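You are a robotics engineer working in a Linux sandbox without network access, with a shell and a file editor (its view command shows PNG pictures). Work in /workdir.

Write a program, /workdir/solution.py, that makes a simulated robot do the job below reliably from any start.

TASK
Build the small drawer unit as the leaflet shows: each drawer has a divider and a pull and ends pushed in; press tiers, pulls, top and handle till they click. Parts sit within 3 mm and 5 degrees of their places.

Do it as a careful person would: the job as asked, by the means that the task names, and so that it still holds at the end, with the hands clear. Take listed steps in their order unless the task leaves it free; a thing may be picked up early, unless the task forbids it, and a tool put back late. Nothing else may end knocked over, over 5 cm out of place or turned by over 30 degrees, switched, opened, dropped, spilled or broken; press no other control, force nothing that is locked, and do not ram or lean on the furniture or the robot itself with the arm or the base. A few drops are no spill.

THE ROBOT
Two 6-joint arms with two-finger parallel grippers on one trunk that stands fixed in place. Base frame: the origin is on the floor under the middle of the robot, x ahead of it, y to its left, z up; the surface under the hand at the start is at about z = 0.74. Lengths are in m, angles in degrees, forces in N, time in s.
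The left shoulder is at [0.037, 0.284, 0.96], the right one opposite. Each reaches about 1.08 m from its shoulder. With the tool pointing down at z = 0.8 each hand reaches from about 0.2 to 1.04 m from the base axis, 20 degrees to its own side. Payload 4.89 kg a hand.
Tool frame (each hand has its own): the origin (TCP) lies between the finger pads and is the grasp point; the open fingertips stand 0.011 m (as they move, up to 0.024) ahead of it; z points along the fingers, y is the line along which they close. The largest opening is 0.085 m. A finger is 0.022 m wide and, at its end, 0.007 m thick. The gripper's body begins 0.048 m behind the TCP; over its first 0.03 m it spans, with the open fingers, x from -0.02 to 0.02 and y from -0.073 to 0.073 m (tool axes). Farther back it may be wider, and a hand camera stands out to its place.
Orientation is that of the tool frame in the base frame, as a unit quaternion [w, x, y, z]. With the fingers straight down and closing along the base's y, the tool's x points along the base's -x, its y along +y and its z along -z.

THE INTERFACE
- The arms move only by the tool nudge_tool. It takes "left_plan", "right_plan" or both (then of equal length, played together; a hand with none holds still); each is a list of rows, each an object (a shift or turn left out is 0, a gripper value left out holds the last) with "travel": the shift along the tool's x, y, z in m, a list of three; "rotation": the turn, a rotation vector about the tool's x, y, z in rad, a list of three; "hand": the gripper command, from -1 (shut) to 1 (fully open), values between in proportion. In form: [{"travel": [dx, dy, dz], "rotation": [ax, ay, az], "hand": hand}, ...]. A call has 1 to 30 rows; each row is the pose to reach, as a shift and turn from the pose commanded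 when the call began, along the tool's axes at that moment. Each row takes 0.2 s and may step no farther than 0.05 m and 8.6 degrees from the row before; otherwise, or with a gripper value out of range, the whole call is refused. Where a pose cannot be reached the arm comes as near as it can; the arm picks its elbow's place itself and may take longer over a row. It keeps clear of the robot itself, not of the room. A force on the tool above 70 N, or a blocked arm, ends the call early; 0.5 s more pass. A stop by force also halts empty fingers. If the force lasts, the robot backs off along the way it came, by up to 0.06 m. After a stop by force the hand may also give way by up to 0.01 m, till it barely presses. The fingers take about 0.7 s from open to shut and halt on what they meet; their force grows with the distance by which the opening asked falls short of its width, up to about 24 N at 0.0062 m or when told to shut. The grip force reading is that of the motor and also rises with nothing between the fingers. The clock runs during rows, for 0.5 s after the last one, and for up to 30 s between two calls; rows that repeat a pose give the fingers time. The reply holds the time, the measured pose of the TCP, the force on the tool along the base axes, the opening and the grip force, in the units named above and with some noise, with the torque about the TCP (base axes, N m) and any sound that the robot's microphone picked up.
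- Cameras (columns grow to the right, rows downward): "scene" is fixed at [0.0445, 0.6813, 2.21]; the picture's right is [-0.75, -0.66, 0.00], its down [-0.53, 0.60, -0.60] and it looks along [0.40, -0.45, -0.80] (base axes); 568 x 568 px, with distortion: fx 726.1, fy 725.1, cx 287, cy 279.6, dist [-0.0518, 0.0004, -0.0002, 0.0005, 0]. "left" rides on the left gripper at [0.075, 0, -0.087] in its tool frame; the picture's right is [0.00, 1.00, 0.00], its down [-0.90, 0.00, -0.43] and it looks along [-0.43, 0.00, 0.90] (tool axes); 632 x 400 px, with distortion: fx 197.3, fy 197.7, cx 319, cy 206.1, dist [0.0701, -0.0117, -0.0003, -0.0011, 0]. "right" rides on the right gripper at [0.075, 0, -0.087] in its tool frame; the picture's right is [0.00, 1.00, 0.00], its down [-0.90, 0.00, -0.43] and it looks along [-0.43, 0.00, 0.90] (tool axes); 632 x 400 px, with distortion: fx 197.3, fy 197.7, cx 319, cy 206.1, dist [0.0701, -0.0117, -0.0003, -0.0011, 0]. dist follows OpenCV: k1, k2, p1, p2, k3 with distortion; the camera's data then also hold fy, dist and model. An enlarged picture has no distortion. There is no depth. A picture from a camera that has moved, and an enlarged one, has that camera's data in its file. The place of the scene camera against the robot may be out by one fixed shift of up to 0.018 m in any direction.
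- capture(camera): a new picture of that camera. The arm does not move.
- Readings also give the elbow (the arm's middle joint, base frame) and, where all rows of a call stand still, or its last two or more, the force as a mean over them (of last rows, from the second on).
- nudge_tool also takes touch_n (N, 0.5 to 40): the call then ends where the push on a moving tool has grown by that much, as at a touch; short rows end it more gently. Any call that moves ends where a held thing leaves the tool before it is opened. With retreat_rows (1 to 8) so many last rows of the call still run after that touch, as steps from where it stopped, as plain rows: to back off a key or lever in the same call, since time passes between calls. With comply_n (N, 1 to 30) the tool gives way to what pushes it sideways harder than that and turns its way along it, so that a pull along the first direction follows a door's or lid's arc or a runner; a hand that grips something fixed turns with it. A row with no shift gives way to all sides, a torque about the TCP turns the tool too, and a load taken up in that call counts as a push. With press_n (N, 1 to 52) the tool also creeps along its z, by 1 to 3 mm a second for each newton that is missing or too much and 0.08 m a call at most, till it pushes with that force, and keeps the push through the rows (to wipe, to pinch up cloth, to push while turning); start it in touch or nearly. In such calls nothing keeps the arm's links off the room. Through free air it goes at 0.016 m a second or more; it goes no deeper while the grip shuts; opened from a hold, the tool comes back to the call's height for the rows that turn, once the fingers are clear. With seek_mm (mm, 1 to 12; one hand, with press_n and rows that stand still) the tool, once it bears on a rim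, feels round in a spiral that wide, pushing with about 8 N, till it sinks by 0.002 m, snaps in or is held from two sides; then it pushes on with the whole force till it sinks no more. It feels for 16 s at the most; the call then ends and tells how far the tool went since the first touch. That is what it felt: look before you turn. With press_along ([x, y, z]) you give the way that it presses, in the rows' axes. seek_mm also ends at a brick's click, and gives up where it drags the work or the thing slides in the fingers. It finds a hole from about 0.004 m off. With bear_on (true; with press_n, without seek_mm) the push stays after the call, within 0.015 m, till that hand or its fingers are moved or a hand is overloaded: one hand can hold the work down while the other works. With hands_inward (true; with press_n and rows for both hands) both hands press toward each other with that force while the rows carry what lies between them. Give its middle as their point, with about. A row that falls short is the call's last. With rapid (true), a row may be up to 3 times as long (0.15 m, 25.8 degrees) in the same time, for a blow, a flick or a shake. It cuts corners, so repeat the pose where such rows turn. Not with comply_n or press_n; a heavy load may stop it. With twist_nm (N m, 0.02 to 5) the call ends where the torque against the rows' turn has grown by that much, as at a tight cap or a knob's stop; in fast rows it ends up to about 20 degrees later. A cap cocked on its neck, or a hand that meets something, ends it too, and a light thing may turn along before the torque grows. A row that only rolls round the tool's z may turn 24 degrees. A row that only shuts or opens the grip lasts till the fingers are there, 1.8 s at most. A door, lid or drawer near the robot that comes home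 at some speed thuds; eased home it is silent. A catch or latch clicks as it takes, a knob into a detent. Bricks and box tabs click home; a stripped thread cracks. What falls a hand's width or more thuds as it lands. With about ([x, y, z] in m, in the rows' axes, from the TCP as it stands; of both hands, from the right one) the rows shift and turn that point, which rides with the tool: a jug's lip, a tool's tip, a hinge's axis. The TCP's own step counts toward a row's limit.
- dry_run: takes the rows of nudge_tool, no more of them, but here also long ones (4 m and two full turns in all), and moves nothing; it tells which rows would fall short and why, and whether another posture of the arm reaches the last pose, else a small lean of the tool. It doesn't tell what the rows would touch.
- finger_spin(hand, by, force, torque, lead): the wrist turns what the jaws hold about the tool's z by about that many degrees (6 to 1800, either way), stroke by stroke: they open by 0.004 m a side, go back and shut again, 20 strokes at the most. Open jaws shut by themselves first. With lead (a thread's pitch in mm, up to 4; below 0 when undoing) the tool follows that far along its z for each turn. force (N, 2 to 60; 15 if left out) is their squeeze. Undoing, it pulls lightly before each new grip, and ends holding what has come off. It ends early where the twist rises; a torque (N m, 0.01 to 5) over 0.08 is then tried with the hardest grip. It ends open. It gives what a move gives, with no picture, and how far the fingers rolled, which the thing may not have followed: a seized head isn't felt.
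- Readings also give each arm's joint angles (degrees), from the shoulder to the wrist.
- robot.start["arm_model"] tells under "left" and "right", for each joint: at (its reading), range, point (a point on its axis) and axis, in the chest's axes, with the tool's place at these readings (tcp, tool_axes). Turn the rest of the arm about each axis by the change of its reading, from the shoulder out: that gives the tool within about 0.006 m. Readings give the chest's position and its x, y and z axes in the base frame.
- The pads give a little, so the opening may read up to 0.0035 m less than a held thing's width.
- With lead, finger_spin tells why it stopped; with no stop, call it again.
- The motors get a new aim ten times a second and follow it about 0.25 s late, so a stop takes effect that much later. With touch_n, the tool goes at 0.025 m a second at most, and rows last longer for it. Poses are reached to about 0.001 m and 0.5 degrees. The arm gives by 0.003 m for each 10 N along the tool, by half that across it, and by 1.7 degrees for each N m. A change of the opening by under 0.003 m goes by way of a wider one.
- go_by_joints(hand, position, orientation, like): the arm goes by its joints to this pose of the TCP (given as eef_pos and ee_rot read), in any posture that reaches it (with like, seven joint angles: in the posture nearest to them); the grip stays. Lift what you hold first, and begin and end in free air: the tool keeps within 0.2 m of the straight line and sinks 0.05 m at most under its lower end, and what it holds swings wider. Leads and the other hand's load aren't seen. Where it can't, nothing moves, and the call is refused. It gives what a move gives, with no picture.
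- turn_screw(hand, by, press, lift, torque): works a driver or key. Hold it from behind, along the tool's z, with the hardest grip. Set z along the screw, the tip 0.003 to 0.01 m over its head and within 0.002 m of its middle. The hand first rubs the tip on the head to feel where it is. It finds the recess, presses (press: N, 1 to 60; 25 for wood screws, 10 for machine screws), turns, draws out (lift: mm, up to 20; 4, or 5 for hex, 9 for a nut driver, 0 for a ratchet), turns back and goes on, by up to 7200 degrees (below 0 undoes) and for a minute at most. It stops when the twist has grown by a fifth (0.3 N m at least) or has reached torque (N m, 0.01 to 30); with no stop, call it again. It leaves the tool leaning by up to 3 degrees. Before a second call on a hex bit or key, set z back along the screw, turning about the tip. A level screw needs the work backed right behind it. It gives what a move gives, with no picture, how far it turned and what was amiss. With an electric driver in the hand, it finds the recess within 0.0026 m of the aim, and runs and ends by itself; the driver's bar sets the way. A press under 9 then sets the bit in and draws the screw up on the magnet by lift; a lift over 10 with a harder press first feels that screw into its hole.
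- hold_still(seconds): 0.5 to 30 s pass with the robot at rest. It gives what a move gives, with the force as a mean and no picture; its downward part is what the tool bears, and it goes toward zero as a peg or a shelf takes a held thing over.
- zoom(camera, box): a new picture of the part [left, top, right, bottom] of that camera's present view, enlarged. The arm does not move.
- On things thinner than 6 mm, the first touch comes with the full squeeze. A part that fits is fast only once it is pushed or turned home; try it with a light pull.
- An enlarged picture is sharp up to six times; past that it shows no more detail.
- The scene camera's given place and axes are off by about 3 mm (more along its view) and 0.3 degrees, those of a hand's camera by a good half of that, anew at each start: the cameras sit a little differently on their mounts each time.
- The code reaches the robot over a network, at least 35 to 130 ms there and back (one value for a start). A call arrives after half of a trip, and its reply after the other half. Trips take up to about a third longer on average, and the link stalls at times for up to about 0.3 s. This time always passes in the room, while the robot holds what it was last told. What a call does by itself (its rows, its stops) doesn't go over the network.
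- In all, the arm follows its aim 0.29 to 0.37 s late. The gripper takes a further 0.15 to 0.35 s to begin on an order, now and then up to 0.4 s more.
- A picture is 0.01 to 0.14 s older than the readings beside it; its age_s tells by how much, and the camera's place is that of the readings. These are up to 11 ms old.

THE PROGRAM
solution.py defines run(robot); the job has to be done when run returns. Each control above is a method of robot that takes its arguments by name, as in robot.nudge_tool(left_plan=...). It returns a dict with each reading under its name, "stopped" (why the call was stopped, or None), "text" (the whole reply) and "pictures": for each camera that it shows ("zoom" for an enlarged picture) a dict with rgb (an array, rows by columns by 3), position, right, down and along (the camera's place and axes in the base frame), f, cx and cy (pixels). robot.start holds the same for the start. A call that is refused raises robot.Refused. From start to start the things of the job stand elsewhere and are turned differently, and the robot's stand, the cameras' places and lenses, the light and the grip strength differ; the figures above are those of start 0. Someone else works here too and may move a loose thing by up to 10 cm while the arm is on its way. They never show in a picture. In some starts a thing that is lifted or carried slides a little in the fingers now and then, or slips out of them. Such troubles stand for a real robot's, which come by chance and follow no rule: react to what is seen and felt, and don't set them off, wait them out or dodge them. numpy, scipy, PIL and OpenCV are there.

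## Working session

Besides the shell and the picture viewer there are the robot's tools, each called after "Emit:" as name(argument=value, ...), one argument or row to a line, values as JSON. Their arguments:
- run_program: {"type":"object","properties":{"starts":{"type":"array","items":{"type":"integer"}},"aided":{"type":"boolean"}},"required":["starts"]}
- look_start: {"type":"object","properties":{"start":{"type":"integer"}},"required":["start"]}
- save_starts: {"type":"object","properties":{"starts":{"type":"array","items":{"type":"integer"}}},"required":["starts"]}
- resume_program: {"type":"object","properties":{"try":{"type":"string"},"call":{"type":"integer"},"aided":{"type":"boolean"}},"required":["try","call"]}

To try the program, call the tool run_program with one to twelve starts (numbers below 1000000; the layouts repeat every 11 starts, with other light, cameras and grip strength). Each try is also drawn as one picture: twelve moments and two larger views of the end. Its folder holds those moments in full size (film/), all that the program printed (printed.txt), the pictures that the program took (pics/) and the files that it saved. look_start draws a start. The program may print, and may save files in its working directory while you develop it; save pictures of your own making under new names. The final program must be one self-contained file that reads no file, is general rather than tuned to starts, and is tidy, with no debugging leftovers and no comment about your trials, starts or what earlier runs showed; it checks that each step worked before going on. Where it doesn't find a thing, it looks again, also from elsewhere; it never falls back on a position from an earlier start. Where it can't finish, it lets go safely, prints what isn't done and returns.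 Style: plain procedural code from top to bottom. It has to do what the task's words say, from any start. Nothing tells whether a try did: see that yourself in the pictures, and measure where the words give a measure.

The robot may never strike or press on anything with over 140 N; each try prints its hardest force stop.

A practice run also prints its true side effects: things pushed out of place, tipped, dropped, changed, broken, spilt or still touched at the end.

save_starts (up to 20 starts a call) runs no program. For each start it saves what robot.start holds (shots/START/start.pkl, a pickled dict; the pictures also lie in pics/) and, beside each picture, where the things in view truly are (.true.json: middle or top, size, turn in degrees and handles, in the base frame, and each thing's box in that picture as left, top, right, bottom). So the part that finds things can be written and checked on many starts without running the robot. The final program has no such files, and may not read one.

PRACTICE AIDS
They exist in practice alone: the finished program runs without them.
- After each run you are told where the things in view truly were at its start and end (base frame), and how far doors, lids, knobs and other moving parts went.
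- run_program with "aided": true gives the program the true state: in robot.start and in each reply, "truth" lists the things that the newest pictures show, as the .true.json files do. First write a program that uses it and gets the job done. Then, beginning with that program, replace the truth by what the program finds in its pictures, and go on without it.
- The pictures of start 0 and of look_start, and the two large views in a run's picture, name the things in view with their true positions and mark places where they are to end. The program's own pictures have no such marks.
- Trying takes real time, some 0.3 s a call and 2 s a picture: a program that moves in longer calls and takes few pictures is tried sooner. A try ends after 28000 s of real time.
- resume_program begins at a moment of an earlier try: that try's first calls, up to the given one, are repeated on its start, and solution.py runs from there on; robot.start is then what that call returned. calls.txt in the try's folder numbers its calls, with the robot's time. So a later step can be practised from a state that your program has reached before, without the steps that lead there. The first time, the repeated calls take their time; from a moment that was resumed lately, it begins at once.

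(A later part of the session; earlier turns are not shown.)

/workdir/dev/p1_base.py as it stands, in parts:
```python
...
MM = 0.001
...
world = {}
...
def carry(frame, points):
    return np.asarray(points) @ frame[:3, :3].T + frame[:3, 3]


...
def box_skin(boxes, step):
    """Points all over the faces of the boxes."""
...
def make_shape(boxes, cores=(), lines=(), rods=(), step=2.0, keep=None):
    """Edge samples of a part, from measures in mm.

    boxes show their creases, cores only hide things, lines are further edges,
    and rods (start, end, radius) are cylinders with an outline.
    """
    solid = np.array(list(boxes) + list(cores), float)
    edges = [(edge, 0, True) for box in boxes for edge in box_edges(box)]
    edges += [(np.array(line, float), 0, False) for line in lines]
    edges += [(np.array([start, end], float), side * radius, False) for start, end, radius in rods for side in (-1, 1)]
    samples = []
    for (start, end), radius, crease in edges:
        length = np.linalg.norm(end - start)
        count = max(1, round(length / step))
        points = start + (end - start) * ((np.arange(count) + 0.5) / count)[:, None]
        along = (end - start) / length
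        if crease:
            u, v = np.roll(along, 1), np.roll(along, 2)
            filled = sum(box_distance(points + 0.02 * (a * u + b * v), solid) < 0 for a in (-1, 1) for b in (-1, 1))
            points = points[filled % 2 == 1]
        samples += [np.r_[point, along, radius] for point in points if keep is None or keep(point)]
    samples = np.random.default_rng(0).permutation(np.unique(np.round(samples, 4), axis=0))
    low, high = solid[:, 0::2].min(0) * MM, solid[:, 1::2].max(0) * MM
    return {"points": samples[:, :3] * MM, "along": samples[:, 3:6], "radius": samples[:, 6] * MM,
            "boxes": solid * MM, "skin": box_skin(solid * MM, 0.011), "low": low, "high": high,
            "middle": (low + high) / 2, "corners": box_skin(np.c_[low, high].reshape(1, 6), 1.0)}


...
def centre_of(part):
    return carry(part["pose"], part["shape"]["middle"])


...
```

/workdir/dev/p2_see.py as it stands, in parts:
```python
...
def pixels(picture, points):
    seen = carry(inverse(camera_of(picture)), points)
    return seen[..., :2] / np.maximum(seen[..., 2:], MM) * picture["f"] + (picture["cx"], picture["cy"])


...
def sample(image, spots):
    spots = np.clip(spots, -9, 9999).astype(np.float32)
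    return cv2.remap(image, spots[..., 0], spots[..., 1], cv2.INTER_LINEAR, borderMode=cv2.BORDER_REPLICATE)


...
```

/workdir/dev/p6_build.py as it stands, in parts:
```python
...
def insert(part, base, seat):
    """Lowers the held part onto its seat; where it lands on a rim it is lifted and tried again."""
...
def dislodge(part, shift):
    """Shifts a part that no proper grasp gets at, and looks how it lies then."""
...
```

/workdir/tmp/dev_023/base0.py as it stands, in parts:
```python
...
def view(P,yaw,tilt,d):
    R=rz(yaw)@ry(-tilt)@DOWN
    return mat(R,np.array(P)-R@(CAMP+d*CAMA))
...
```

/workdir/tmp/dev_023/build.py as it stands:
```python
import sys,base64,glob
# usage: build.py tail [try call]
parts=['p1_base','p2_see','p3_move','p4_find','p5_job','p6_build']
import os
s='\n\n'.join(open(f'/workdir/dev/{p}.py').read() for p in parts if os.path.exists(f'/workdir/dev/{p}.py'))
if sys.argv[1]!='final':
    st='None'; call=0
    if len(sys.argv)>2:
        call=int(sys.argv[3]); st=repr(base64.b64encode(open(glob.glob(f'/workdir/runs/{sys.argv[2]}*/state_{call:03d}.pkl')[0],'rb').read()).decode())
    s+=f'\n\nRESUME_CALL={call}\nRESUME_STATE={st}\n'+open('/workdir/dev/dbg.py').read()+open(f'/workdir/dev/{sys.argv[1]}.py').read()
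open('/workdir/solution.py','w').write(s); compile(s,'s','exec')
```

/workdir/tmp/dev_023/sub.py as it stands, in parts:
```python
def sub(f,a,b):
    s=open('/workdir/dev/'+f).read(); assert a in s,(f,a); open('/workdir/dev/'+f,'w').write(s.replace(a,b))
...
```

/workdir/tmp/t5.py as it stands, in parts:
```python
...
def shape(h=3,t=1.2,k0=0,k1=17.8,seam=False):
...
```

```bash
cd /workdir && cat dev/p4_find.py
```

```text
# -------------------------------------------------------------- the survey

# Stops of both hands: x, the left and the right y, height, yaw and tilt.
SURVEYS = (
    [(0.775, 0.36, -0.16, 0.28, 0, 0), (0.895, 0.36, -0.16, 0.28, 0, 15),
     (0.895, 0.1, -0.42, 0.28, 0, 15), (0.775, 0.1, -0.42, 0.28, 0, 0)],
    [(0.72, 0.05, -0.52, 0.27, -30, 0), (0.88, 0.2, -0.52, 0.27, 0, 20),
     (0.86, 0.24, -0.29, 0.27, -60, 0), (0.72, 0.24, -0.29, 0.27, 60, 0)])
CLOSE_VIEWS = [(0.76, 0.2, -0.26, 0.16, -115, 0), (0.78, 0.2, -0.26, 0.17, 0, 10), (0.76, 0.22, -0.28, 0.16, 115, 0)]


def list_parts():
    for colour in ("grey", "yellow", "purple"):
        new_part(colour + " tier", "tier", colour)
    new_part("top tray", "tray", "white")
    for kind, colour in (("drawer", "white"), ("pull", "teal")):
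        for number in (1, 2, 3):
            new_part("%s %d" % (kind, number), kind, colour)
    rack = new_part("rack", "rack", "wood")
    for slot in range(3):
        mount(new_part("divider %d" % (slot + 1), "divider", "grey"), rack, pose((0, 0.035 * slot, 0.006)))
    new_part("handle", "handle", "grey")


def overview(stops):
    """Both hands take a picture at each stop."""
    pictures = []
    for x, left_y, right_y, height, yaw, tilt in stops:
        paths = {hand: swing(hand, world["aim"][hand], pose((x, y, world["table"] + height), tool_axes(yaw * SIDE[hand], tilt)))
                 for hand, y in zip(HANDS, (left_y, right_y))}
        if play({hand: path + path[-1:] for hand, path in paths.items()}) and world["reply"]["stopped"]:
            raise RuntimeError("the hands were stopped during the survey")
        for hand in HANDS:
            lens = world["lens"][hand]
            pictures.append(snap(hand, (lens["cx"] - 190, 0, lens["cx"] + 190, 240)))
    return pictures


def find(part, pictures):
    """Looks for an upright part, with all that rests on it."""
    rack, last = named("rack"), part["last"]
    if part["placed"]:
        top = max((copy for copy in with_riders(part, np.eye(4)) if copy["kind"] in ("tier", "drawer", "tray")),
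                  key=lambda copy: copy["pose"][2, 3])
        tops = proposals(top, pictures, world["table"] + top["pose"][2, 3], (last[:3, 3], 0.15), 8)
        poses = [min((place @ pose(axes=turn(UP, yaw)) @ inverse(top["pose"]) for yaw in (0, 180)),
                     key=lambda each: apart(last, each)[1]) for place in tops]
    elif part["kind"] == "handle" and rack["pose"] is not None:
        holes = rack["pose"] @ pose((0, 0.107, 0.007))
        poses = [holes] + proposals(part, pictures, world["table"] + 0.016, (holes[:3, 3], 0.06), 8)
    else:
        poses = proposals(part, pictures, world["table"], ((0.9, 0.0), 1.0), 12)
    place, quality = best_pose(part, pictures, poses)
    if quality > 0.2:
        put(part, place)


def confirm(part, pictures):
    """Checks that a part, and what lies loose on it, is about where it was; if not, it is lost."""
    place, quality = best_pose(part, pictures, [part["pose"]])
    if quality < 0.2:
        return lose(part)
    put(part, place)
    if part["base"] is not None:
        part["seat"] = inverse(part["base"]["pose"]) @ place


# ------------------------------------------------------------- fallen parts

def paint(image, picture, frame, boxes, value):
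    corners = boxes[:, [(x, y, z) for x in (0, 1) for y in (2, 3) for z in (4, 5)]]
    for spots in np.clip(8 * pixels(picture, carry(frame, corners)), -1e6, 1e6).astype(np.int32):
        cv2.fillConvexPoly(image, cv2.convexHull(spots), value, shift=3)
    return image


def evidence(picture, part):
    """A picture at half its size that holds 1 where only the part explains a colour, -1 where it isn't, 0 where it may hide."""
    bare, other_colour, like_colour, white_floor = range(4)
    blocks = []
    for frame, boxes, _, colour in covers_in(picture, [part]):
        alike = colour == part["colour"] or {colour, part["colour"]} in ({"white", "grey"}, {"wood", "yellow"})
        for box in boxes:
            floor = min(box[1] - box[0], box[3] - box[2]) > 0.07 and box[5] < 0.02 and frame[2, 2] > 0.99
            label = like_colour if alike else bare if floor else other_colour
            if floor and (colour, part["colour"]) == ("white", "grey"):
                label = white_floor
            blocks.append((carry(frame, box.reshape(3, 2).T)[:, 2].max(), frame, box + 0.002 * np.tile((-1, 1), 3), label))
    labels = np.zeros(picture["rgb"].shape[:2], np.uint8)
    for _, frame, box, label in sorted(blocks, key=lambda block: block[0]):
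        paint(labels, picture, frame, box[None], label)
    shown, light = 2 * colour_mask(picture, part["colour"]) - 1, tints(picture)[..., 2]
    lit = cv2.dilate(light * (labels == white_floor), np.ones((int(0.15 * picture["f"]),) * 2, np.uint8))
    values = np.choose(labels, [shown, np.maximum(shown, 0), 0 * shown, np.clip((lit - light - 0.5) / 0.25, -1, 1)])
    return {"hand": picture["hand"], "tools": picture["tools"], "rgb": cv2.pyrDown(values),
            "f": picture["f"] / 2, "cx": picture["cx"] / 2, "cy": picture["cy"] / 2}


def new_edges(picture, part):
    """The edges that no known thing explains, at half size: a smooth field of twice the angle across them."""
    dx, dy = (cv2.Sobel(shades(picture), -1, *way) / 4 for way in ((1, 0), (0, 1)))
    slope = np.sqrt((dx * dx + dy * dy).sum(2)) + 1e-6
    sharp = np.clip((slope - cv2.GaussianBlur(slope, (0, 0), 2.5)) / 0.04, 0, 1)
    field = np.dstack([(dx * dx - dy * dy).sum(2), 2 * (dx * dy).sum(2)]) * (sharp / slope ** 2)[..., None]
    for other in others_than(part):
        for spot in edge_samples([other], np.eye(4), picture, 1)[1]:
            cv2.circle(field, (round(spot[0]), round(spot[1])), 4, (0, 0), -1)
    for frame, boxes, _, _ in covers_in(picture, world["parts"]):
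        paint(field, picture, frame, boxes + 0.002 * np.tile((-1, 1), 3), (0, 0))
    return sum(weight * cv2.GaussianBlur(cv2.pyrDown(field), (0, 0), blur) for weight, blur in ((1.3, 1.0), (3.5, 4.0)))


def gap_to_all(points, part):
    """How far points are from whatever the part could rest on."""
    return np.minimum(np.minimum(points[:, 2] - world["table"], gap_to_room(points) + 0.008),
                      gap_to_parts(points, others_than(part), 0.08))


def likely_spots(part, views):
    """Points at which all views show the part's colour, the likeliest first; it most likely fell where it was carried."""
    size = np.linalg.norm(part["shape"]["high"] - part["shape"]["low"])
    heights, levels = np.arange(0.003, 0.2, 0.007), []
    for height in heights:
        ground = table_grid(MAP_STEP, height)
        total, count = 0, 0
        for view in views:
            spots = pixels(view, ground)
            total, count = total + in_frame(view, spots) * sample(view["rgb"], spots), count + in_frame(view, spots)
        level = (world["margin"] > 0) * np.maximum(0, total / (count + 1)) ** 2
        points = ground[level > 0]
        level[level > 0] *= (gap_to_all(points, part) < size / 3) * np.where(gap_to_room(points) > -0.006, 1, 0.1)
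        levels.append(level)
    field = ndimage.gaussian_filter(np.dstack(levels), (size / 6 / MAP_STEP, size / 6 / MAP_STEP, 0.8))
    if part["last"] is not None:
        trail = np.linspace(part["taken_at"], carry(part["last"], part["shape"]["middle"]), 20)
        away = np.linalg.norm((ground[:, :, None] - trail)[..., :2], axis=3).min(2)
        field *= 0.15 + 0.85 * np.exp(-(away[..., None] / 0.1) ** 2)
    found = []
    while len(found) < 4 and field.max() > 0.002:
        i, j, k = np.unravel_index(field.argmax(), field.shape)
        found.append(table_grid(MAP_STEP, heights[k])[i, j])
        field[np.linalg.norm((ground - found[-1])[..., :2], axis=2) < size / 2 + 0.02] = 0
    return found


def likeness(part, views, axes, middles):
    """How well the part, in each of many poses, covers what the views show of its colour and of new edges."""
    shape = part["shape"]
    if "probes" not in shape:
        shape["probes"] = world["rng"].permutation(box_skin(shape["boxes"], 0.004))[:70]
    skin, points, ahead = (middles[:, None] + (each - shape["middle"]) @ axes.transpose(0, 2, 1) for each in (
        shape["probes"], shape["points"][:70], shape["points"][:70] + MM * shape["along"][:70]))
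    total = -100 * np.maximum(0, world["table"] - skin[..., 2].min(1))
    for view in views:
        spots = pixels(view, points)
        (dx, dy), (even, odd) = (np.moveaxis(each, -1, 0) for each in (pixels(view, ahead) - spots, sample(view["edges"], spots)))
        edges = (even * (dy * dy - dx * dx) - odd * 2 * dx * dy) / (dx * dx + dy * dy + 0.05)
        total += (CW * sample(view["rgb"], pixels(view, skin)) + EW * in_frame(view, spots) * edges).mean(1) / len(views)
    return total

CW, EW = 1, 1.5

def match_colour(part, views, spot):
    """Unlike poses near the spot, some level and some in any turn, at which the part is most like what the views show."""
    shape, rng = part["shape"], world["rng"]
    level = [turn(UP, yaw) @ turn(axis, angle) for yaw in range(0, 360, 6)
             for axis, angle in (((1, 0, 0), 0), ((1, 0, 0), 90), ((1, 0, 0), 180), ((1, 0, 0), 270), ((0, 1, 0), 90))]
    found = []
    for axes, freedom in ((np.array(level), UP), (Rotation.random(900, 0).as_matrix(), np.ones(3))):
        middles, best = np.tile(spot, (len(axes), 1)), np.full(len(axes), -np.inf)
        for scale in np.geomspace(1, 0.1, 130):
            steps = scale * rng.standard_normal((len(axes), 6)) * (rng.random((len(axes), 6)) < 0.5)
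            turned = Rotation.from_rotvec(0.25 * freedom * steps[:, 3:]).as_matrix() @ axes
            moved = middles + (0.005 + 0.06 * shape["high"][0]) * steps[:, :3]
            tried = likeness(part, views, turned, moved)
            better = tried > best
            axes[better], middles[better], best[better] = turned[better], moved[better], tried[better]
            keep = np.argsort(-best)[:max(100, int(0.98 * len(axes)))]
            axes, middles, best = axes[keep], middles[keep], best[keep]
        unlike = []
        for each, middle in zip(axes, middles):
            if all(np.abs((each * other[:3, :3]).sum(0)).min() < 0.97 for other in unlike):
                unlike.append(pose(middle - each @ shape["middle"], each))
        found += unlike[:5]
    return found


def fit_freely(part, pictures, poses):
    """Of the poses and their half turns, each fitted in every way, the one that explains most edges, and its fit."""
    def fitted(place, shift, swing, rough):
        result = fit([dict(part, pose=place)], pictures, pose(carry(place, part["shape"]["middle"])), [shift] * 3 + [swing] * 3, rough)
        return result["move"] @ place, result

    def half_turns(place):
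        return [place] + [spun(place, carry(place, part["shape"]["middle"]), axis, 180) for axis in place[:3, :3].T]

    def worst_first(options):
        return sorted(options, key=lambda option: option[1]["gain"])

    swing = 5 if part["kind"] == "pull" else 3
    ranked = worst_first(fitted(each, 3, swing, True) for place in poses for each in half_turns(place))
    best = worst_first(fitted(place, 1.5, swing / 2, False) for place, _ in ranked[-4:])[-1]
    return worst_first(fitted(place, 1.5, swing / 2, False) for place in half_turns(best[0]))[-1]


def look_around(part, spot):
    """Pictures of a spot from four sides."""
    marker, pictures = dict(part, pose=pose(spot - part["shape"]["middle"])), []
    for _ in range(4):
        options = [(viewpoint(hand, [marker], pictures), hand) for hand in HANDS]
        if any(view for view, _ in options):
            (_, tool), hand = min((option for option in options if option[0]), key=lambda option: option[0][0])
            travel(hand, tool)
            pictures.append(look(hand, [marker], 0.045))
    return pictures


def recognise(part, spot, pictures, far_views):
    """Notes how the part lies, and in which other part if any, if the pictures show it near the spot."""
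    views = [dict(evidence(picture, part), edges=new_edges(picture, part)) for picture in pictures]
    spot = min(likely_spots(part, views + far_views) or [spot], key=lambda each: np.linalg.norm(each - spot))
    place, result = fit_freely(part, pictures, match_colour(part, views, spot))
    if (not is_sound(result, 0.52) or not -0.012 < gap_to_all(carry(place, part["shape"]["skin"]), part).min() < 0.006
            or likeness(part, views, place[None, :3, :3], carry(place, [part["shape"]["middle"]])) < 0.7):
        return
    if part["kind"] == "divider" and place[2, 2] < 0:
        place = spun(place, carry(place, part["shape"]["middle"]), place[:3, 0], 180)
    part["astray"] = True
    put(part, place)
    for other in sorted(others_than(part), key=lambda other: other["pose"][2, 3]):
        inside = np.abs(carry(inverse(other["pose"]), centre_of(part))[:2]) < 0.9 * other["shape"]["high"][:2]
        if other["kind"] in ("tier", "drawer", "tray") and inside.all() and other["pose"][2, 3] < centre_of(part)[2] - 0.002:
            mount(part, other, inverse(other["pose"]) @ place)


def hunt(part, pictures):
    """Looks closely wherever a missing part's colour shows; the part may lie in any way."""
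    far_views = [evidence(picture, part) for picture in pictures]
    for spot in likely_spots(part, far_views):
        if part["pose"] is None:
            recognise(part, spot, look_around(part, spot), far_views)


def survey():
    """Finds out where every part is, looking from more places if one is missing. Returns the pictures."""
    pictures = overview(SURVEYS[0])
    if not world["tint"]:
        learn_table_tint(pictures)
        outline_table(pictures)
    for part in mounted_on(None):
        if part["pose"] is not None and not holder_of(part):
            confirm(part, pictures)
    for stops in ([], SURVEYS[1]):
        missing = [part for part in mounted_on(None) if part["pose"] is None and not part["astray"]]
        pictures += overview(stops) if missing else []
        for part in missing:
            find(part, pictures)
    for part in mounted_on(None):
        if part["placed"] and part["pose"] is None:
            put(part, part["last"])
    for part in others_than():
        if part["base"] is not None and not part["placed"]:
            confirm(part, pictures)
    return pictures
```

```bash
cd /workdir && cat dev/p5_job.py
```

```text
# ------------------------------------------------------- picking and putting

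def refit_in_hand(hand, pictures):
    """Finds how the held part really sits in the fingers: it may slide and turn along the pads, but hardly across them."""
    part, tool, pads = world["held"][hand], tool_at(hand), pose(0.014 * UP)
    slide = unscrew(inverse(pads) @ part["grip"] @ part["grasp"]["tool"] @ pads) * (1, 0, 1, 0, 1, 0)
    part["pose"] = tool @ pads @ screw(slide) @ inverse(part["grasp"]["tool"] @ pads)
    sag = 0.25 if part["kind"] == "divider" else 1
    result = fit([part], pictures, tool @ pads, (1.2, 0.3 * sag, 1.2, sag, 2.5, 0.7 * sag))
    for shift, swing in ((5, 10), (10, 20)):
        if result["edges"] < 0.55:
            wider = fit([part], pictures, tool @ pads, (shift, 0.4 * sag, shift, 2 * sag, swing, 1.5 * sag))
            result = wider if wider["edges"] > result["edges"] + 0.02 else result
    if not is_sound(result):
        raise RuntimeError("the %s is not seen in the fingers" % part["name"])
    part["pose"] = result["move"] @ part["pose"]
    part["grip"] = inverse(tool) @ part["pose"]


def check_front(hand, pictures):
    """Makes sure, before it goes in, that the held part's front is where it was thought to be."""
    part = world["held"][hand]
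    about = pose(axes=turn(UP, 180))
    same, other = (fit([dict(part, pose=place)], pictures, place, (0.6, 0.6, 0.6, 0.3, 0.3, 0.3))["quality"]
                   for place in (part["pose"], part["pose"] @ about))
    if other > 1.04 * same:
        part.update(pose=part["pose"] @ about, grip=part["grip"] @ about,
                    grasp=dict(part["grasp"], tool=about @ part["grasp"]["tool"]))
        raise RuntimeError("the %s faces the other way" % part["name"])


def guide(hand, places, step=0.003, **options):
    """Takes the held part through the places."""
    path = [world["aim"][hand]]
    for place in places:
        path += straight(path[-1], place @ inverse(world["held"][hand]["grip"]), step, 700 * step)
    return play({hand: path[1:]}, **options)


def fingers_hold(hand, grasp):
    return max(0.0007, grasp["width"] - 0.0045) < opening_of(hand) < grasp["width"] + 0.003


def close_on(hand, part, grasp):
    set_fingers(hand, 0)
    if not fingers_hold(hand, grasp):
        set_fingers(hand, grasp["opening"])
        raise RuntimeError("the fingers did not close on the %s" % part["name"])
    part.update(base=None, astray=False, grip=inverse(grasp["tool"]), grasp=grasp, taken_at=centre_of(part))
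    world["held"] = {each: part if each == hand else None for each in HANDS}


def pick_up(part, plan):
    """Takes a part and lifts it. For one that lies flat, the fingertips first feel for what it lies on."""
    hand, grasp, thought = plan["hand"], plan["grasp"], part["pose"]
    travel(hand, lifted(part, thought, thought @ grasp["tool"]), grasp["opening"])
    if not follow(part, [look(hand, [part], 0.02)]):
        raise RuntimeError("the %s is not where it was" % part["name"])
    distance, angle = apart(thought, part["pose"])
    if distance > 0.006 or angle > 5:
        raise RuntimeError("the %s has been moved" % part["name"])
    tool, heights = part["pose"] @ grasp["tool"], carry(part["pose"], part["shape"]["corners"])[:, 2]
    top, flat = lifted(part, part["pose"], tool), lies_flat(part)
    path = straight(world["aim"][hand], top) + straight(top, tool, 0.005) + straight(tool, shifted(tool, -0.007 * UP), 0.001) * flat
    if play({hand: path}, touch_n=3 if flat else 5):
        if not flat or apart(tool_at(hand), tool)[0] > 0.008:
            raise RuntimeError("the fingers met something on their way to the %s" % part["name"])
        go(hand, shifted(world["aim"][hand], 1.2 * MM * UP))
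    if flat:
        tool = world["aim"][hand]
        grasp = dict(grasp, tool=inverse(part["pose"]) @ tool)
    close_on(hand, part, grasp)
    clear = shifted(tool, UP * 0.016)
    above = within_reach(hand, shifted(tool, UP * max(0.045, world["table"] + 0.066 - heights.min())))
    if play({hand: straight(tool, clear, 0.004) + straight(clear, above, 0.02)}):
        raise RuntimeError("the %s could not be lifted" % part["name"])


def let_go(hand):
    part = world["held"][hand]
    if np.linalg.norm(force_on(hand)) > 2.5:
        go(hand, tool_at(hand), 0.004)
    world["held"][hand] = None
    set_fingers(hand, max(part["grasp"]["opening"], min(FULL_OPENING, opening_of(hand) + 0.008)))
    if go(hand, within_reach(hand, lifted(part, part["pose"], world["aim"][hand])), 0.01):
        raise RuntimeError("the hand could not draw back from the %s" % part["name"])


def hand_over(part, plan):
    """Passes a part from one hand to the other in the air."""
    giver, second = plan["hand"], plan["second"]
    taker = OTHER[giver]
    if not holder_of(part):
        pick_up(part, plan)
    first, offer = part["grasp"], plan["place"] @ inverse(part["grip"])
    travel(giver, offer)
    travel(taker, plan["place"] @ second["tool"] @ pose(-0.15 * UP), second["opening"])
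    if apart(world["aim"][giver], offer)[0] > 0.01 or go(taker, world["aim"][taker] @ pose(0.08 * UP), 0.02):
        raise RuntimeError("the hands could not meet")
    refit_in_hand(giver, [look(hand, [part]) for hand in HANDS])
    tool = part["pose"] @ second["tool"]
    near = tool @ pose(-0.05 * UP)
    if (not hands_fit(part, dict(first, tool=inverse(part["grip"])), second, 0.003)
            or play({taker: straight(world["aim"][taker], near, 0.01) + straight(near, tool, 0.004)}, touch_n=4)):
        go(taker, tool @ pose(-0.15 * UP), 0.02)
        raise RuntimeError("the other hand does not get at the %s" % part["name"])
    close_on(taker, part, second)
    set_fingers(giver, first["opening"])
    if any(go(hand, world["aim"][hand] @ pose(-0.1 * UP), 0.01) for hand in (giver, taker)):
        raise RuntimeError("the hands could not part")


def set_down(part, plan):
    """Takes a part to its place on the table."""
    hand, place = plan["hand"], plan["place"]
    if not holder_of(part):
        pick_up(part, plan)
    travel(hand, shifted(place, 0.066 * UP) @ inverse(part["grip"]))
    refit_in_hand(hand, [look(hand, [part])])
    guide(hand, [shifted(place, 0.062 * UP)], 0.01)
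    guide(hand, [shifted(place, -0.004 * UP)], 0.004, touch_n=3)
    if abs(part["pose"][2, 3] - place[2, 3]) > 0.006:
        raise RuntimeError("the %s met something above the table" % part["name"])
    let_go(hand)
    part["pose"] = place
    if not follow(part, [look(hand, [part])]):
        raise RuntimeError("the %s does not stand where it was put" % part["name"])


# ------------------------------------------------------------ making room

def outline(shape, place, border=0.0):
    return cv2.convexHull(carry(place, widened(shape, border))[:, :2].astype(np.float32))


def overlap(first, second):
    return cv2.intersectConvexConvex(first, second)[0] > 1e-7


def site_outline(site):
    """The unit's ground, with the room in front that the first drawer needs."""
    return cv2.convexHull(carry(site, [(x, y, 0) for x in (-0.07, 0.07) for y in (-0.125, 0.077)])[:, :2].astype(np.float32))


def free_places(part):
    """Places on the table, off the building site and away from fallen parts, where the part may stand, the best first."""
    site = named("grey tier")["pose"] if named("grey tier")["placed"] else world.get("site")
    shape, taken = part["shape"], [outline(other["shape"], other["pose"], 0.04 * other["astray"]) for other in others_than(part)]
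    taken += [] if site is None else [site_outline(site)]
    grid = table_grid(0.015, 0).reshape(-1, 3)
    reach = np.min([np.linalg.norm(grid[:, :2] - world["arms"][hand]["base"][:2], axis=1) for hand in HANDS], axis=0)
    half = (shape["high"] - shape["low"])[:2].min() / 2
    good = (table_margin(grid) > half + 0.025) & (gap_to_room(grid + 0.01 * UP) > half + 0.01) & (reach < 1.04)
    good &= gap_to_parts(grid + 0.002 * UP, others_than(part), 0.1) > half + 0.012
    costs = 25 * np.maximum(0, reach - 0.84) + 3 * np.linalg.norm(grid - part["pose"][:3, 3], axis=1)
    options, turns = [], [(yaw, turn(UP, yaw)) for yaw in range(0, 360, 30)]
    for index, (yaw, axes) in itertools.product(np.flatnonzero(good)[np.argsort(costs[good])], turns):
        place = pose(grid[index], axes)
        corners, rim = carry(place, shape["corners"]), outline(shape, place, 0.014)
        margin = table_margin(corners).min()
        if margin > 0.02 and gap_to_room(corners).min() > 0.012 and not any(overlap(rim, other) for other in taken):
            rims = [outline(shape, place, border) for border in (0.025, 0.04)]
            options.append((costs[index] + 0.25 * sum(overlap(each, other) for each in rims for other in taken)
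                            + 20 * max(0, 0.06 - margin) + abs(wrapped(yaw - yaw_of(part["pose"]))) / 300, place))
        if len(options) > 4800:
            break
    return sorted(options, key=lambda option: option[0])


def plan_parking(part, then=lambda moved: True):
    """A move that stands a part on a free place on the table, one at which then(part) holds, or None."""
    options = free_places(part) if part["kind"] in STEADY else []
    for _ in range(12):
        best = options[:400]
        plan = best and plan_move(part, [place for _, place in best], extra=[2 * cost for cost, _ in best], rescue=part["astray"])
        if not plan:
            options = options[400:]
        elif then(dict(part, pose=plan["place"], astray=False)):
            return plan
        else:
            options = [(cost, place) for cost, place in options
                       if apart(place, plan["place"])[0] > 0.04 or apart(place, plan["place"])[1] > 45]
    return None


def lay_down(hand):
    """Lowers what a hand holds, however it hangs, onto a free place if one is in reach, and lets go."""
    part, tool = world["held"][hand], world["aim"][hand]
    hanging = centre_of(part)[2] - carry(part["pose"], part["shape"]["corners"])[:, 2].min()
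    for _, place in free_places(dict(part, shape=SHAPES["tray"])) + free_places(part):
        over = shifted(tool, place[:3, 3] + (hanging + 0.07) * UP - centre_of(part))
        if (np.isfinite(strain(hand, over) + strain(hand, shifted(over, -0.07 * UP)))
                and clearance(over, opening_of(hand), others_than(part), part) > 0.008):
            travel(hand, over)
            break
    go(hand, shifted(world["aim"][hand], (world["table"] + hanging - centre_of(part)[2] - 0.02) * UP), 0.005, touch_n=3)
    part["astray"] = True
    let_go(hand)
    lose(part)


def in_the_way(site):
    return [part for part in others_than(named("grey tier"), *world["held"].values())
            if not part["placed"] and part["kind"] in STEADY and part["base"] is None
            and overlap(outline(part["shape"], part["pose"]), site_outline(site))]


def choose_site():
    """Where to build: near both arms, away from the table's edge, with few parts in the way."""
    rack, options = named("rack"), []
    for x in np.arange(0.66, 0.851, 0.01):
        for y in np.arange(-0.12, 0.121, 0.01):
            site = upright(x, y, world["table"], -90)
            corners = carry(site, SHAPES["tier"]["corners"])
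            far = max(np.linalg.norm(site[:2, 3] - world["arms"][hand]["base"][:2]) for hand in HANDS)
            margin = table_margin(corners).min()
            if (margin > 0.03 and far < 0.89 and gap_to_room(corners).min() > 0.02
                    and (rack["pose"] is None or not overlap(outline(rack["shape"], rack["pose"], 0.02), site_outline(site)))):
                options.append((len(in_the_way(site)) + 20 * max(0, far - 0.81) + 20 * max(0, 0.08 - margin), site))
    if not options:
        raise RuntimeError("there is no room to build")
    return min(options, key=lambda option: option[0])[1]
```

```bash
cd /workdir && cat dev/p6_build.py; cat dev/full.py; cat tmp/sum.py; cat tmp/rec.py; cat dev/sub.py
```

```text
# ------------------------------------------------------------------ joining

# Where each kind of part sits on its base, and how far above that it first meets the base.
SEATS = {"drawer": (0, -0.001, 0.003), "pull": (0, -0.06957, 0.018), "divider": (0, 0.0121, 0.0024),
         "tier": (0, 0, 0.044), "tray": (0, 0, 0.044), "handle": (0, 0, 0.0043)}
RIMS = {"drawer": 0.047, "pull": 0.018, "divider": 0.034, "tier": 0.006, "tray": 0.006, "handle": 0.009}
PRESS_SPOTS = {"pull": (0, 0.006, 0.018), "tier": (0, 0, 0.003), "tray": (0, 0, 0.003), "handle": (0, 0, 0.0407)}

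# Drawers and dividers go in leaning, so that one lower edge finds its wall first: that edge's x, z and the lean.
LEANING = {"drawer": [(42.5, 50, 6), (42.5, 36, 6), (46, 36, 6), (46, 36, 0), (45, 30, 0), (45, -4, 0)],
           "divider": [(40, 39, 6), (40, 28, 6), (43.2, 28, 6), (43.2, 28, 0), (42.4, 22, 0), (42.4, -4, 0)]}

# Offsets in mm at which a part is tried in turn; those that lean find their x by themselves.
SEARCH = [(0, 0), (0, 0), (0, 1), (0, -1), (1, 0), (-1, 0), (0, 1.9), (0, -1.9), (1, 1), (-1, -1), (1, -1), (-1, 1), (1.9, 0), (-1.9, 0)]
LEANING_SEARCH = [(0, 0), (0, -0.9), (0, 0.9), (0, 0), (0, -1.8), (0, 1.8), (-1.2, -0.5), (1.2, 0.5), (-1.2, 0.9), (1.2, -0.9)]


def way_in(kind):
    """Where a part is lowered, from its seat: a drawer comes down further forward, and then slides in."""
    return pose((0, -0.02 * (kind == "drawer"), 0))


def descent(kind):
    """The poses, from its seat, through which a part is lowered."""
    edge = pose((-SHAPES[kind]["high"][0], 0, 0))
    return [pose((x * MM, 0, z * MM), turn((0, 1, 0), lean)) @ edge for x, z, lean in LEANING.get(kind, [])] or [pose(-0.002 * UP)]


def plan_joining(part, base):
    place = base["pose"] @ pose(SEATS[part["kind"]])
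    places = [place, place @ pose(axes=turn(UP, 180))] if part["kind"] in SYMMETRIC else [place]
    return plan_move(part, places, 36, way_in(part["kind"]))


def insert(part, base, seat):
    """Lowers the held part onto its seat; where it lands on a rim it is lifted and tried again."""
    hand, kind = holder_of(part), part["kind"]
    entry, gate = seat @ way_in(kind), pose((RIMS[kind] + 0.005) * UP)
    travel(hand, shifted(base["pose"] @ entry @ gate, 0.022 * UP) @ inverse(part["grip"]))
    watch(OTHER[hand], [part, base])
    for attempt, (x, y) in enumerate(LEANING_SEARCH if kind in LEANING else SEARCH):
        if attempt % 2 == 0:
            pictures = [look(hand, [part], 0.03 if kind == "pull" else 0.015), look(OTHER[hand], [part, base])]
            refit_in_hand(hand, pictures)
            if kind in TWO_FACED and attempt == 0:
                check_front(hand, pictures)
            if not follow(base, pictures):
                raise RuntimeError("the %s is not where it was" % base["name"])
            if plan_joining(part, base) is None:
                raise RuntimeError("the %s sits badly in the fingers" % part["name"])
        aim = base["pose"] @ entry @ pose((x * MM, y * MM, 0))
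        clicks = world["clicks"]
        if guide(hand, [shifted(aim @ gate, 0.022 * UP * (attempt == 0)), aim @ gate], 0.004):
            raise RuntimeError("the %s was stopped above its seat" % part["name"])
        steps = [aim @ step for step in descent(kind)]
        guide(hand, steps, 0.0025, touch_n=3)
        if 0.006 < part["pose"][2, 3] - aim[2, 3] < 0.02 and kind in LEANING:
            guide(hand, steps[-1:], 0.0025, touch_n=4)
        if opening_of(hand) < 0.0007:
            raise RuntimeError("the %s has left the fingers" % part["name"])
        height = part["pose"][2, 3] - aim[2, 3]
        if height < (0.01 if kind in LEANING else 0.0035) or world["clicks"] > clicks:
            break
        guide(hand, [shifted(part["pose"], (gate[2, 3] - height + 0.002) * UP)], 0.004)
    else:
        raise RuntimeError("the %s does not go onto its seat" % part["name"])
    if kind == "drawer":
        guide(hand, [base["pose"] @ place @ pose((0, MM, MM)) for place in (entry, seat)], touch_n=4)
    let_go(hand)


def fingertip_plan(spots, ways, fits=lambda tool: True):
    """The best hand, and its pose, for the shut fingertips to touch the first spot they get at, pointing one of the ways."""
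    for spot in spots:
        options = []
        for hand, axes in itertools.product(HANDS, ways):
            tool = pose(spot - axes[:, 2] * tip_ahead(0), axes)
            near = tool @ pose(-0.012 * UP)
            cost = max(strain(hand, tool), strain(hand, shifted(near, 0.06 * UP)))
            if np.isfinite(cost) and clearance(near, 0, others_than()) > 0.003 and fits(tool):
                distance, angle = apart(world["aim"][hand], near)
                options.append((cost + 5 * distance + angle / 200 + lean_of(tool) / 30, hand, tool))
        if options:
            return min(options, key=lambda option: option[0])[1:]
    raise RuntimeError("the fingertips can't get there")


def drag(part, shift):
    """Slides a part along with the shut fingertips on its top."""
    skin, centre = carry(part["pose"], box_skin(part["shape"]["boxes"], 0.003)), centre_of(part)
    spots = [centre + distance * shift / np.linalg.norm(shift) for distance in (0, 0.004, 0.008, 0.012)]
    spots = [np.r_[spot[:2], skin[np.argsort(np.linalg.norm((skin - spot)[:, :2], axis=1))[:60], 2].max()] for spot in spots]
    hand, tool = fingertip_plan(
        spots, [tool_axes(yaw, tilt) for yaw in range(0, 360, 15) for tilt in (0, -15, 15)],
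        lambda each: all(clearance(shifted(each, 0.003 * UP + step), 0, others_than(part)) > 0.002 for step in (0, shift, 0.03 * UP)))
    travel(hand, shifted(tool, 0.07 * UP), 0)
    go(hand, shifted(tool, 0.008 * UP), 0.008, touch_n=4)
    if go(hand, shifted(tool, -0.008 * UP), 0.001, touch_n=3):
        go(hand, shifted(world["aim"][hand], shift - 0.7 * MM * UP), 0.003, touch_n=10)
    go(hand, within_reach(hand, shifted(world["aim"][hand], 0.07 * UP)), 0.008)


def tug(part, shift, hand, grasp):
    """Shifts a part in a loose grasp."""
    tool = part["pose"] @ grasp["tool"]
    travel(hand, lifted(part, part["pose"], tool), grasp["opening"])
    go(hand, tool, 0.005, touch_n=4)
    set_fingers(hand, 0)
    go(hand, shifted(world["aim"][hand], shift + 2 * MM * UP), 0.004, touch_n=6)
    set_fingers(hand, grasp["opening"])
    go(hand, within_reach(hand, lifted(part, part["pose"], world["aim"][hand])), 0.008, touch_n=10)


def dislodge(part, shift):
    """Shifts a part that no proper grasp gets at, and looks how it lies then."""
    spot = centre_of(part) + shift
    pick = next(picks_of(part, [] if lies_flat(part) else loose_grasps_on(part)), None)
    if pick:
        tug(part, shift, *pick)
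    else:
        drag(part, shift)
    lose(part)
    recognise(part, spot, look_around(part, spot), [])
    if part["pose"] is None:
        raise RuntimeError("the %s is not seen after shifting it" % part["name"])


def press(part):
    """Presses a part down with the shut fingertips, ever harder, till it clicks."""
    hand, tool = fingertip_plan(carry(part["pose"], [PRESS_SPOTS[part["kind"]]]),
                                [tool_axes(yaw_of(part["pose"]) + yaw) for yaw in (0, 90, 180, 270)])
    above, clicks = shifted(tool, 0.06 * UP), world["clicks"]
    travel(hand, above, 0)
    go(hand, shifted(tool, 0.008 * UP), 0.012, touch_n=5)
    for depth in (3, 6, 10, 15, 20, 25):
        if go(hand, shifted(tool, -depth * MM * UP), 0.002) or world["clicks"] > clicks:
            break
    play({hand: straight(world["aim"][hand], shifted(tool, 0.004 * UP), 0.003) + straight(tool, above, 0.015)})
    return hand


def inspect(part, base, seat, hand):
    """Looks how a part lies on its base. Returns how far that is from its seat, in m and degrees, if it is seen."""
    pictures = [look(hand, [part], 0.03 if part["kind"] == "pull" else 0.015), look(OTHER[hand], [part, base])]
    follow(base, pictures)
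    result = {"edges": -1.0}
    for height in (0, RIMS[part["kind"]]):
        place = base["pose"] @ seat @ pose(height * UP)
        if result["edges"] < 0.62:
            other = fit([dict(part, pose=place)], pictures, pose(carry(place, part["shape"]["middle"])), (1.2, 1.2, 1.5, 1.5, 1.5, 1))
            if other["edges"] > result["edges"] + 0.04:
                result = dict(other, place=other["move"] @ place)
    if not is_sound(result, 0.35):
        return np.inf, np.inf
    mount(part, base, inverse(base["pose"]) @ result["place"])
    return apart(seat, part["seat"])


def join(part, base, plan):
    """Sets a part onto its base, presses it if it has to click, and checks how it sits."""
    hand, seat = plan["hand"], inverse(base["pose"]) @ plan["place"]
    if not holder_of(part):
        pick_up(part, plan)
    clicking, clicks = part["kind"] in PRESS_SPOTS, world["clicks"]
    insert(part, base, seat)
    distance, angle = inspect(part, base, seat, hand)
    if clicking and world["clicks"] <= clicks and distance < 0.004:
        distance, angle = inspect(part, base, seat, press(part))
    if world["clicks"] <= clicks and (distance > (0.0015 if clicking else 0.004) or angle > 4):
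        part["astray"] = True
        raise RuntimeError("the %s does not sit right" % part["name"])
    part.update(placed=True, fast=clicking, astray=False)
    if part["kind"] == "drawer":
        seat = upright(*part["seat"][:2, 3], seat[2, 3], yaw_of(part["seat"]))
    mount(part, base, seat)


def push_in(drawer):
    """Pushes a drawer home by its pull."""
    front = drawer["base"]["pose"]
    inward = front[:3, 1]
    knob = carry(drawer["pose"] @ pose(SEATS["pull"]), (0, -0.012, 0.009))
    hand, tool = fingertip_plan([knob - 0.006 * inward - 0.006 * UP],
                                [tool_axes(yaw_of(front) + 90, tilt) for tilt in (45, 55)])
    back = shifted(tool, -0.02 * inward)
    out = SEATS["drawer"][1] - drawer["seat"][1, 3]
    travel(hand, shifted(back, -0.02 * inward), 0)
    go(hand, back, 0.005)
    go(hand, shifted(tool, (out + 0.002) * inward), 0.002, touch_n=6)
    go(hand, shifted(back, -0.02 * inward), 0.005)


def drawers_out():
    """Looks at the front of the unit. Returns the drawers that are not pushed in."""
    drawers = [part for part in world["parts"] if part["kind"] == "drawer" and part["placed"]]
    pulls = [part for part in world["parts"] if part["kind"] == "pull" and part["placed"]]
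    rest()
    for hand in HANDS:
        watch(hand, pulls)
    pictures = [look(hand, drawers + pulls, 0.02) for hand in HANDS]
    for drawer in drawers:
        if not follow(drawer, pictures):
            raise RuntimeError("the %s is not seen in the unit" % drawer["name"])
    return [drawer for drawer in drawers if SEATS["drawer"][1] - drawer["seat"][1, 3] > 0.9 * MM]


# ------------------------------------------------------------------ the job

def still_to_do():
    """The leaflet's steps that are left: the name or kind of each part, and the part that it goes onto."""
    def fitted(kind, base):
        return next((part for part in world["parts"] if part["kind"] == kind and part["placed"]
                     and base is not None and part["base"] is base), None)

    steps, base = [], None
    for name in ("grey tier", "purple tier", "yellow tier", "top tray", "handle"):
        part = named(name)
        steps += [] if part["placed"] else [(name, base)]
        if part["kind"] == "tier":
            drawer = fitted("drawer", part)
            steps += [(kind, onto) for kind, onto in (("drawer", part), ("pull", drawer), ("divider", drawer))
                      if fitted(kind, onto) is None]
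        base = part
    return steps


def rearrange(part, then=lambda moved: True):
    """Makes one move toward having a part where then(part) holds: parks it, passes it over, or makes room around it."""
    plan = plan_parking(part, then)
    if plan:
        return set_down(part, plan)
    plan = plan_handover(part)
    if plan:
        return hand_over(part, plan)
    if holder_of(part):
        return lay_down(holder_of(part))
    part["astray"] = True
    if part["base"] is not None and part["base"]["kind"] != "rack":
        return dislodge(part, (centre_of(part["base"]) - centre_of(part)) * (1, 1, 0))
    skin = carry(part["pose"], part["shape"]["skin"])
    neighbours = sorted(others_than(part), key=lambda other: gap_to_parts(skin, [other], 0.2).min())
    for other in neighbours:
        plan = not other["placed"] and gap_to_parts(skin, [other], 0.05).min() < 0.04 and plan_parking(other)
        if plan:
            return set_down(other, plan)
    away = (centre_of(part) - centre_of(neighbours[0])) * (1, 1, 0)
    if table_margin(centre_of(part) + 0.1 * away / np.linalg.norm(away)) < 0 or gap_to_parts(skin, neighbours).min() > 0.025:
        away = (world["site"][:3, 3] + (0.1, 0, 0) - centre_of(part)) * (1, 1, 0)
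    return dislodge(part, 0.04 * away / np.linalg.norm(away))


def lay_foundation(grey):
    """Makes one move toward having the grey tier on a clear site."""
    if "site" not in world:
        world["site"] = choose_site()
    site = world["site"]
    if in_the_way(site):
        return rearrange(grey if holder_of(grey) else in_the_way(site)[0])
    plan = plan_move(grey, [site], rescue=grey["astray"])
    if plan is None:
        return rearrange(grey, lambda moved: plan_move(moved, [site]))
    set_down(grey, plan)
    grey["placed"] = True


def is_entangled(part):
    """Whether a part lies in, on or against one that isn't kept in the rack."""
    others = [other for other in others_than(part) if other["kind"] in STEADY]
    return gap_to_parts(carry(part["pose"], part["shape"]["skin"]), others).min() < 0.005


def advance(wanted, base):
    """Makes one move toward the next step. What is in a hand comes first, then what has fallen."""
    parts = [part for part in others_than() if wanted in (part["name"], part["kind"]) and not part["placed"]]
    if not parts:
        raise RuntimeError("no %s is to be seen" % wanted)
    urgent = [part for part in others_than() if holder_of(part)] or [
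        part for part in others_than() if part["astray"] and (part["kind"] in STEADY or part["kind"] == wanted and is_entangled(part))]
    if urgent and all(urgent[0] is not part for part in parts):
        return rearrange(urgent[0])
    if base is None:
        return lay_foundation(parts[0])
    parts = urgent[:1] or [part for part in parts if part["base"] is base] or sorted(parts, key=lambda part: not part["astray"])
    plans = [(plan_joining(part, base), part) for part in parts]
    if any(plan for plan, _ in plans):
        plan, part = min((each for each in plans if each[0]), key=lambda each: each[0]["cost"])
        return join(part, base, plan)
    blockers = in_the_way(named("grey tier")["pose"])
    if blockers and not urgent:
        return rearrange(blockers[0])
    return rearrange(parts[0], lambda moved: plan_joining(moved, base))


def rest():
    """Takes both hands up and out of the way."""
    for hand in sorted(HANDS, key=lambda each: -world["aim"][each][2, 3]):
        travel(hand, resting_tool(hand))


def back_off():
    """Notes what has slipped out of the fingers, and draws the hands away from whatever they are close to."""
    for hand, part in world["held"].items():
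        if part is not None:
            set_fingers(hand, 0)
            if opening_of(hand) < 0.0007:
                lose(part)
                world["held"][hand], part["astray"] = None, True
    for hand in sorted(HANDS, key=lambda each: world["held"][each] is not None):
        tool, load = tool_at(hand), world["held"][hand]
        if gap_between_arms(hand, tool, tool_at(OTHER[hand])) < 0:
            go(hand, tool @ pose(-0.1 * UP), 0.01, touch_n=20)
        elif clearance(tool, opening_of(hand), others_than(load), load) < 0.015:
            go(hand, within_reach(hand, shifted(tool, 0.06 * UP)), 0.006, touch_n=20)


def take_stock():
    """Finds out where everything is, at the start or after a step went wrong."""
    if world["calibrated"]:
        back_off()
        for hand, part in world["held"].items():
            if part is not None and (world["setbacks"] > 1 or not fingers_hold(hand, part["grasp"])):
                lay_down(hand)
        rest()
        pictures = survey()
    else:
        pictures = survey() + overview(CLOSE_VIEWS)
        calibrate(pictures, 3.0)
        for part in mounted_on(None):
            if part["pose"] is not None:
                confirm(part, pictures)
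        calibrate(pictures, 1.0)
        world["calibrated"] = True
        map_obstacles(pictures)
    for part in mounted_on(None):
        if part["pose"] is None and part["kind"] != "rack":
            hunt(part, pictures)
    if all(part["pose"] is not None for part in world["parts"]):
        map_obstacles(pictures)


def run(robot):
    begin(robot)
    list_parts()
    work(robot, True)


def work(robot, unsure):
    left, moves = ["pushing the drawers in"], collections.Counter()
    while moves[len(still_to_do())] < 14 and world["setbacks"] < 6:
        steps = still_to_do()
        moves[len(steps)] += 1
        try:
            if unsure:
                take_stock()
            if steps:
                advance(*steps[0])
            else:
                drawers = drawers_out()
                if not drawers:
                    left = []
                    break
                for drawer in drawers:
                    push_in(drawer)
            unsure, world["setbacks"] = False, 0
        except (RuntimeError, ValueError, robot.Refused) as trouble:
            print("Trouble:", trouble)
            unsure, world["setbacks"] = True, world["setbacks"] + 1
    for hand in HANDS:
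        try:
            if world["held"][hand] is not None:
                lay_down(hand)
            travel(hand, resting_tool(hand))
        except (RuntimeError, robot.Refused) as trouble:
            print("Trouble:", trouble)
    left = [name for name, _ in still_to_do()] + left
    print("Not done: " + ", ".join(left) if left else "Done.")
_run=run
def run(robot):
    robot=Spy(robot)
    try:
        if RESUME_STATE: load_state(robot); work(robot,False)
        else: _run(robot)
    except Exception: log(traceback.format_exc()); _print('CRASH')
    log('== end real %.0f'%(time.time()-_t0))
import sys,re,glob,ast
# one line per move
for d in sorted(sum((glob.glob(f'/workdir/runs/{a}*') for a in sys.argv[1:] if not a.startswith('-')),[])):
    L=open(d+'/log.txt').read().split('\n'); print('##',d.split('/')[-1],L[-2][:40]); out=[]; cur=None
    for l in L:
        if l.startswith('== state'): call=l.split()[2]
        if l.startswith(('>> advance','>> take_stock','>> push_in')): cur=dict(t='@'+call+' '+l[3:].replace('advance ','')[:50],e=[],n=0,x=''); out.append(cur)
        if cur is None: continue
        if l.startswith('>> pick_up'): a=ast.literal_eval(l[11:]); cur['t']+=' [%s %s t%d w%g]'%(a[0],a[1][0],a[3],a[5])
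        m=re.match(r'  fit\d+ (.*) \[.*\] e([\d.]+) c([\d.]+)',l)
        if m: cur['e'].append((float(m[2]),float(m[3])))
        if l.startswith('<< refit_in_hand'):
            v=ast.literal_eval(l[17:])
            if max(map(abs,v[:3]))>2.5 or max(map(abs,v[3:]))>1.5: cur['x']+=' SLID'+str(v)
        if "'touch_n': 3" in l: cur['n']+=1
        if 'heard' in l: cur['x']+=' '+l[l.index('heard:')+7:]
        if 'seek_mm' in l: cur['x']+=' SEEK'
        elif 'STOP:' in l and 'changed by as much' not in l: cur['x']+=' '+l.split()[0]+l[l.index('STOP:'):][:90]
        if l.startswith('>> press'): cur['x']+=' PRESS'
        if l.startswith('>> set_down'): cur['x']+=' down'+str([round(v) for v in ast.literal_eval(l[12:])[1][:2]])
        if l.startswith('<< inspect'): v=ast.literal_eval(l[11:])[1]; cur['x']+=' ok' if max(map(abs,v))<1.2 else ' off'+str(v)
        if l.startswith('PRINT'): cur['x']+=' !'+l[6:]
        if l.startswith('<< drawers_out'): cur['x']+=' out'+str([round(-1-v[1],1) for v in ast.literal_eval(l[15:])])
        if l.startswith('<< survey'): cur['x']+=' lost'+str([n for n,p in ast.literal_eval(l[10:]) if p is None])
    for c in out:
        plain=c['n']<=1 and c['x'].strip() in('ok','snap ok') and min(c['e'])[0]>.5
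        if '-a' in sys.argv or not plain: print(c['t'],'n%d'%c['n'],'e%.2f c%.2f'%(min(c['e'])[0],min(v for _,v in c['e'])) if c['e'] else '',c['x'])
import sys,re,glob
# recovery story of a run
for d in sorted(sum((glob.glob(f'/workdir/runs/{a}*') for a in sys.argv[1:]),[])):
    print('##',d.split('/')[-1]); on=False
    for l in open(d+'/log.txt').read().split('\n'):
        if l.startswith('== state'): call=l.split()[2]
        if l.startswith('PRINT DROP'): on=True; print(); print('@'+call,l[6:]); continue
        if l.startswith('PRINT') and 'left the tool' not in l: print('  !',l[6:].replace('Trouble: ','')); on=True
        if not on: continue
        if l.startswith('>> recognise'): print('  @'+call,'look',l[13:])
        if l.startswith('<< fit_freely'): print('     ',l[14:].replace(', True)','').replace(', False)',''))
        if l.startswith('<< recognise') and 'None)' not in l and not l.endswith('None'): print('      in',l.split()[-2:])
        if l.startswith(('>> pick_up','>> tug','>> drag','>> lay_down')): print('  @'+call,l[3:110])
        if l.startswith(('>> hand_over','>> set_down')): print('  @'+call,l[3:55])
        if l.startswith('<< inspect'): print('  ok',l[11:]); on=False
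def sub(f,a,b):
    s=open('/workdir/dev/'+f).read(); assert a in s,(f,a); open('/workdir/dev/'+f,'w').write(s.replace(a,b))
def cut(f,a,z,b):
    s=open('/workdir/dev/'+f).read(); i=s.index(a); j=s.index(z,i+1) if z else len(s); open('/workdir/dev/'+f,'w').write(s[:i]+b+s[j:])
```

```bash
cd /workdir && cat > tmp/ed.py <<'E'
import sys; sys.path.insert(0,'/workdir/dev')
from sub import *
sub('p4_find.py','''    if "probes" not in shape:
        shape["probes"] = world["rng"].permutation(box_skin(shape["boxes"], 0.004))[:70]
''','')
sub('p4_find.py','(CW * sample(view["rgb"], pixels(view, skin)) + EW * in_frame','(sample(view["rgb"], pixels(view, skin)) + 1.5 * in_frame')
sub('p4_find.py','''
CW, EW = 1, 1.5

''','''

''')
sub('p1_base.py','''    samples = np.random.default_rng(0).permutation(np.unique(np.round(samples, 4), axis=0))
''','''    shuffled = np.random.default_rng(0).permutation
    samples = shuffled(np.unique(np.round(samples, 4), axis=0))
''')
sub('p1_base.py','''"boxes": solid * MM, "skin": box_skin(solid * MM, 0.011), "low": low, "high": high,
            "middle"''','''"boxes": solid * MM, "skin": box_skin(solid * MM, 0.011), "probes": shuffled(box_skin(solid * MM, 0.004))[:70],
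            "low": low, "high": high, "middle"''')
sub('p6_build.py','''        return dislodge(part, (centre_of(part["base"]) - centre_of(part)) * (1, 1, 0))
''','''        middle = carry(part["base"]["pose"], (*world["rng"].uniform(-0.008, 0.008, 2), 0))
        return dislodge(part, (middle - centre_of(part)) * (1, 1, 0))
''')
E
python tmp/ed.py && python dev/build.py full && sed -n 1,40p tmp/t8.py; grep -n "CW\|EW" tmp/t7.py; nproc
```

```text
# what does the program plan after a recorded find?
import sys; sys.path.insert(0,'tmp')
from rc import *
class Stop(Exception): pass
def stop(name,f):
    def h(*a,**k): print('   ',name,f(*a)); raise Stop
    g[name]=h
def gi(p,gr): return 'lean %.0f w %.1f'%(lean_of(p['pose']@gr['tool']),1000*gr['width']),np.round(1000*gr['tool'][:3,3])
stop('set_down',lambda p,pl:(p['name'],gi(p,pl['grasp'])))
stop('join',lambda p,b,pl:(p['name'],gi(p,pl['grasp'])))
stop('hand_over',lambda p,pl:(p['name'],gi(p,pl['grasp']),np.round(1000*pl['second']['tool'][:3,3])))
stop('tug',lambda p,s,h,gr:(p['name'],np.round(s*1000),gi(p,gr)))
stop('travel',lambda h,T,*a:('drag',h,np.round(1000*T[:3,3])))
try: cache=pickle.load(open('tmp/found.pkl','rb'))
except Exception: cache={}
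for a in sys.argv[1:]:
    part,far,close,spot,true,was=get(a)
    if a not in cache:
        recognise(part,spot,close,[evidence(p,part) for p in far]); cache[a]=(part['pose'],part['base'] and part['base']['name']); pickle.dump(cache,open('tmp/found.pkl','wb'))
    T,b=cache[a]; print(a,part['name'],None if T is None else np.round(T[2,:3],2),b)
    if T is None: continue
    part['astray']=True; put(part,T)
    if b: mount(part,named(b),inverse(named(b)['pose'])@T)
    st=next(s for s in still_to_do() if s[0] in(part['name'],part['kind']) and s[1] is not None and s[1]['placed']); t=time.time()
    try: advance(*st)
    except Stop: pass
    except RuntimeError as e: print('    ERR',e)
    print('    %.0fs'%(time.time()-t),flush=True)
18:    w=g['CW'],g['EW']; L=[]
19:    for g['CW'],g['EW'] in((1,0),(0,1)): L.append(likeness(part,views,T[None,:3,:3],c[None])[0])
20:    g['CW'],g['EW']=w
2
```

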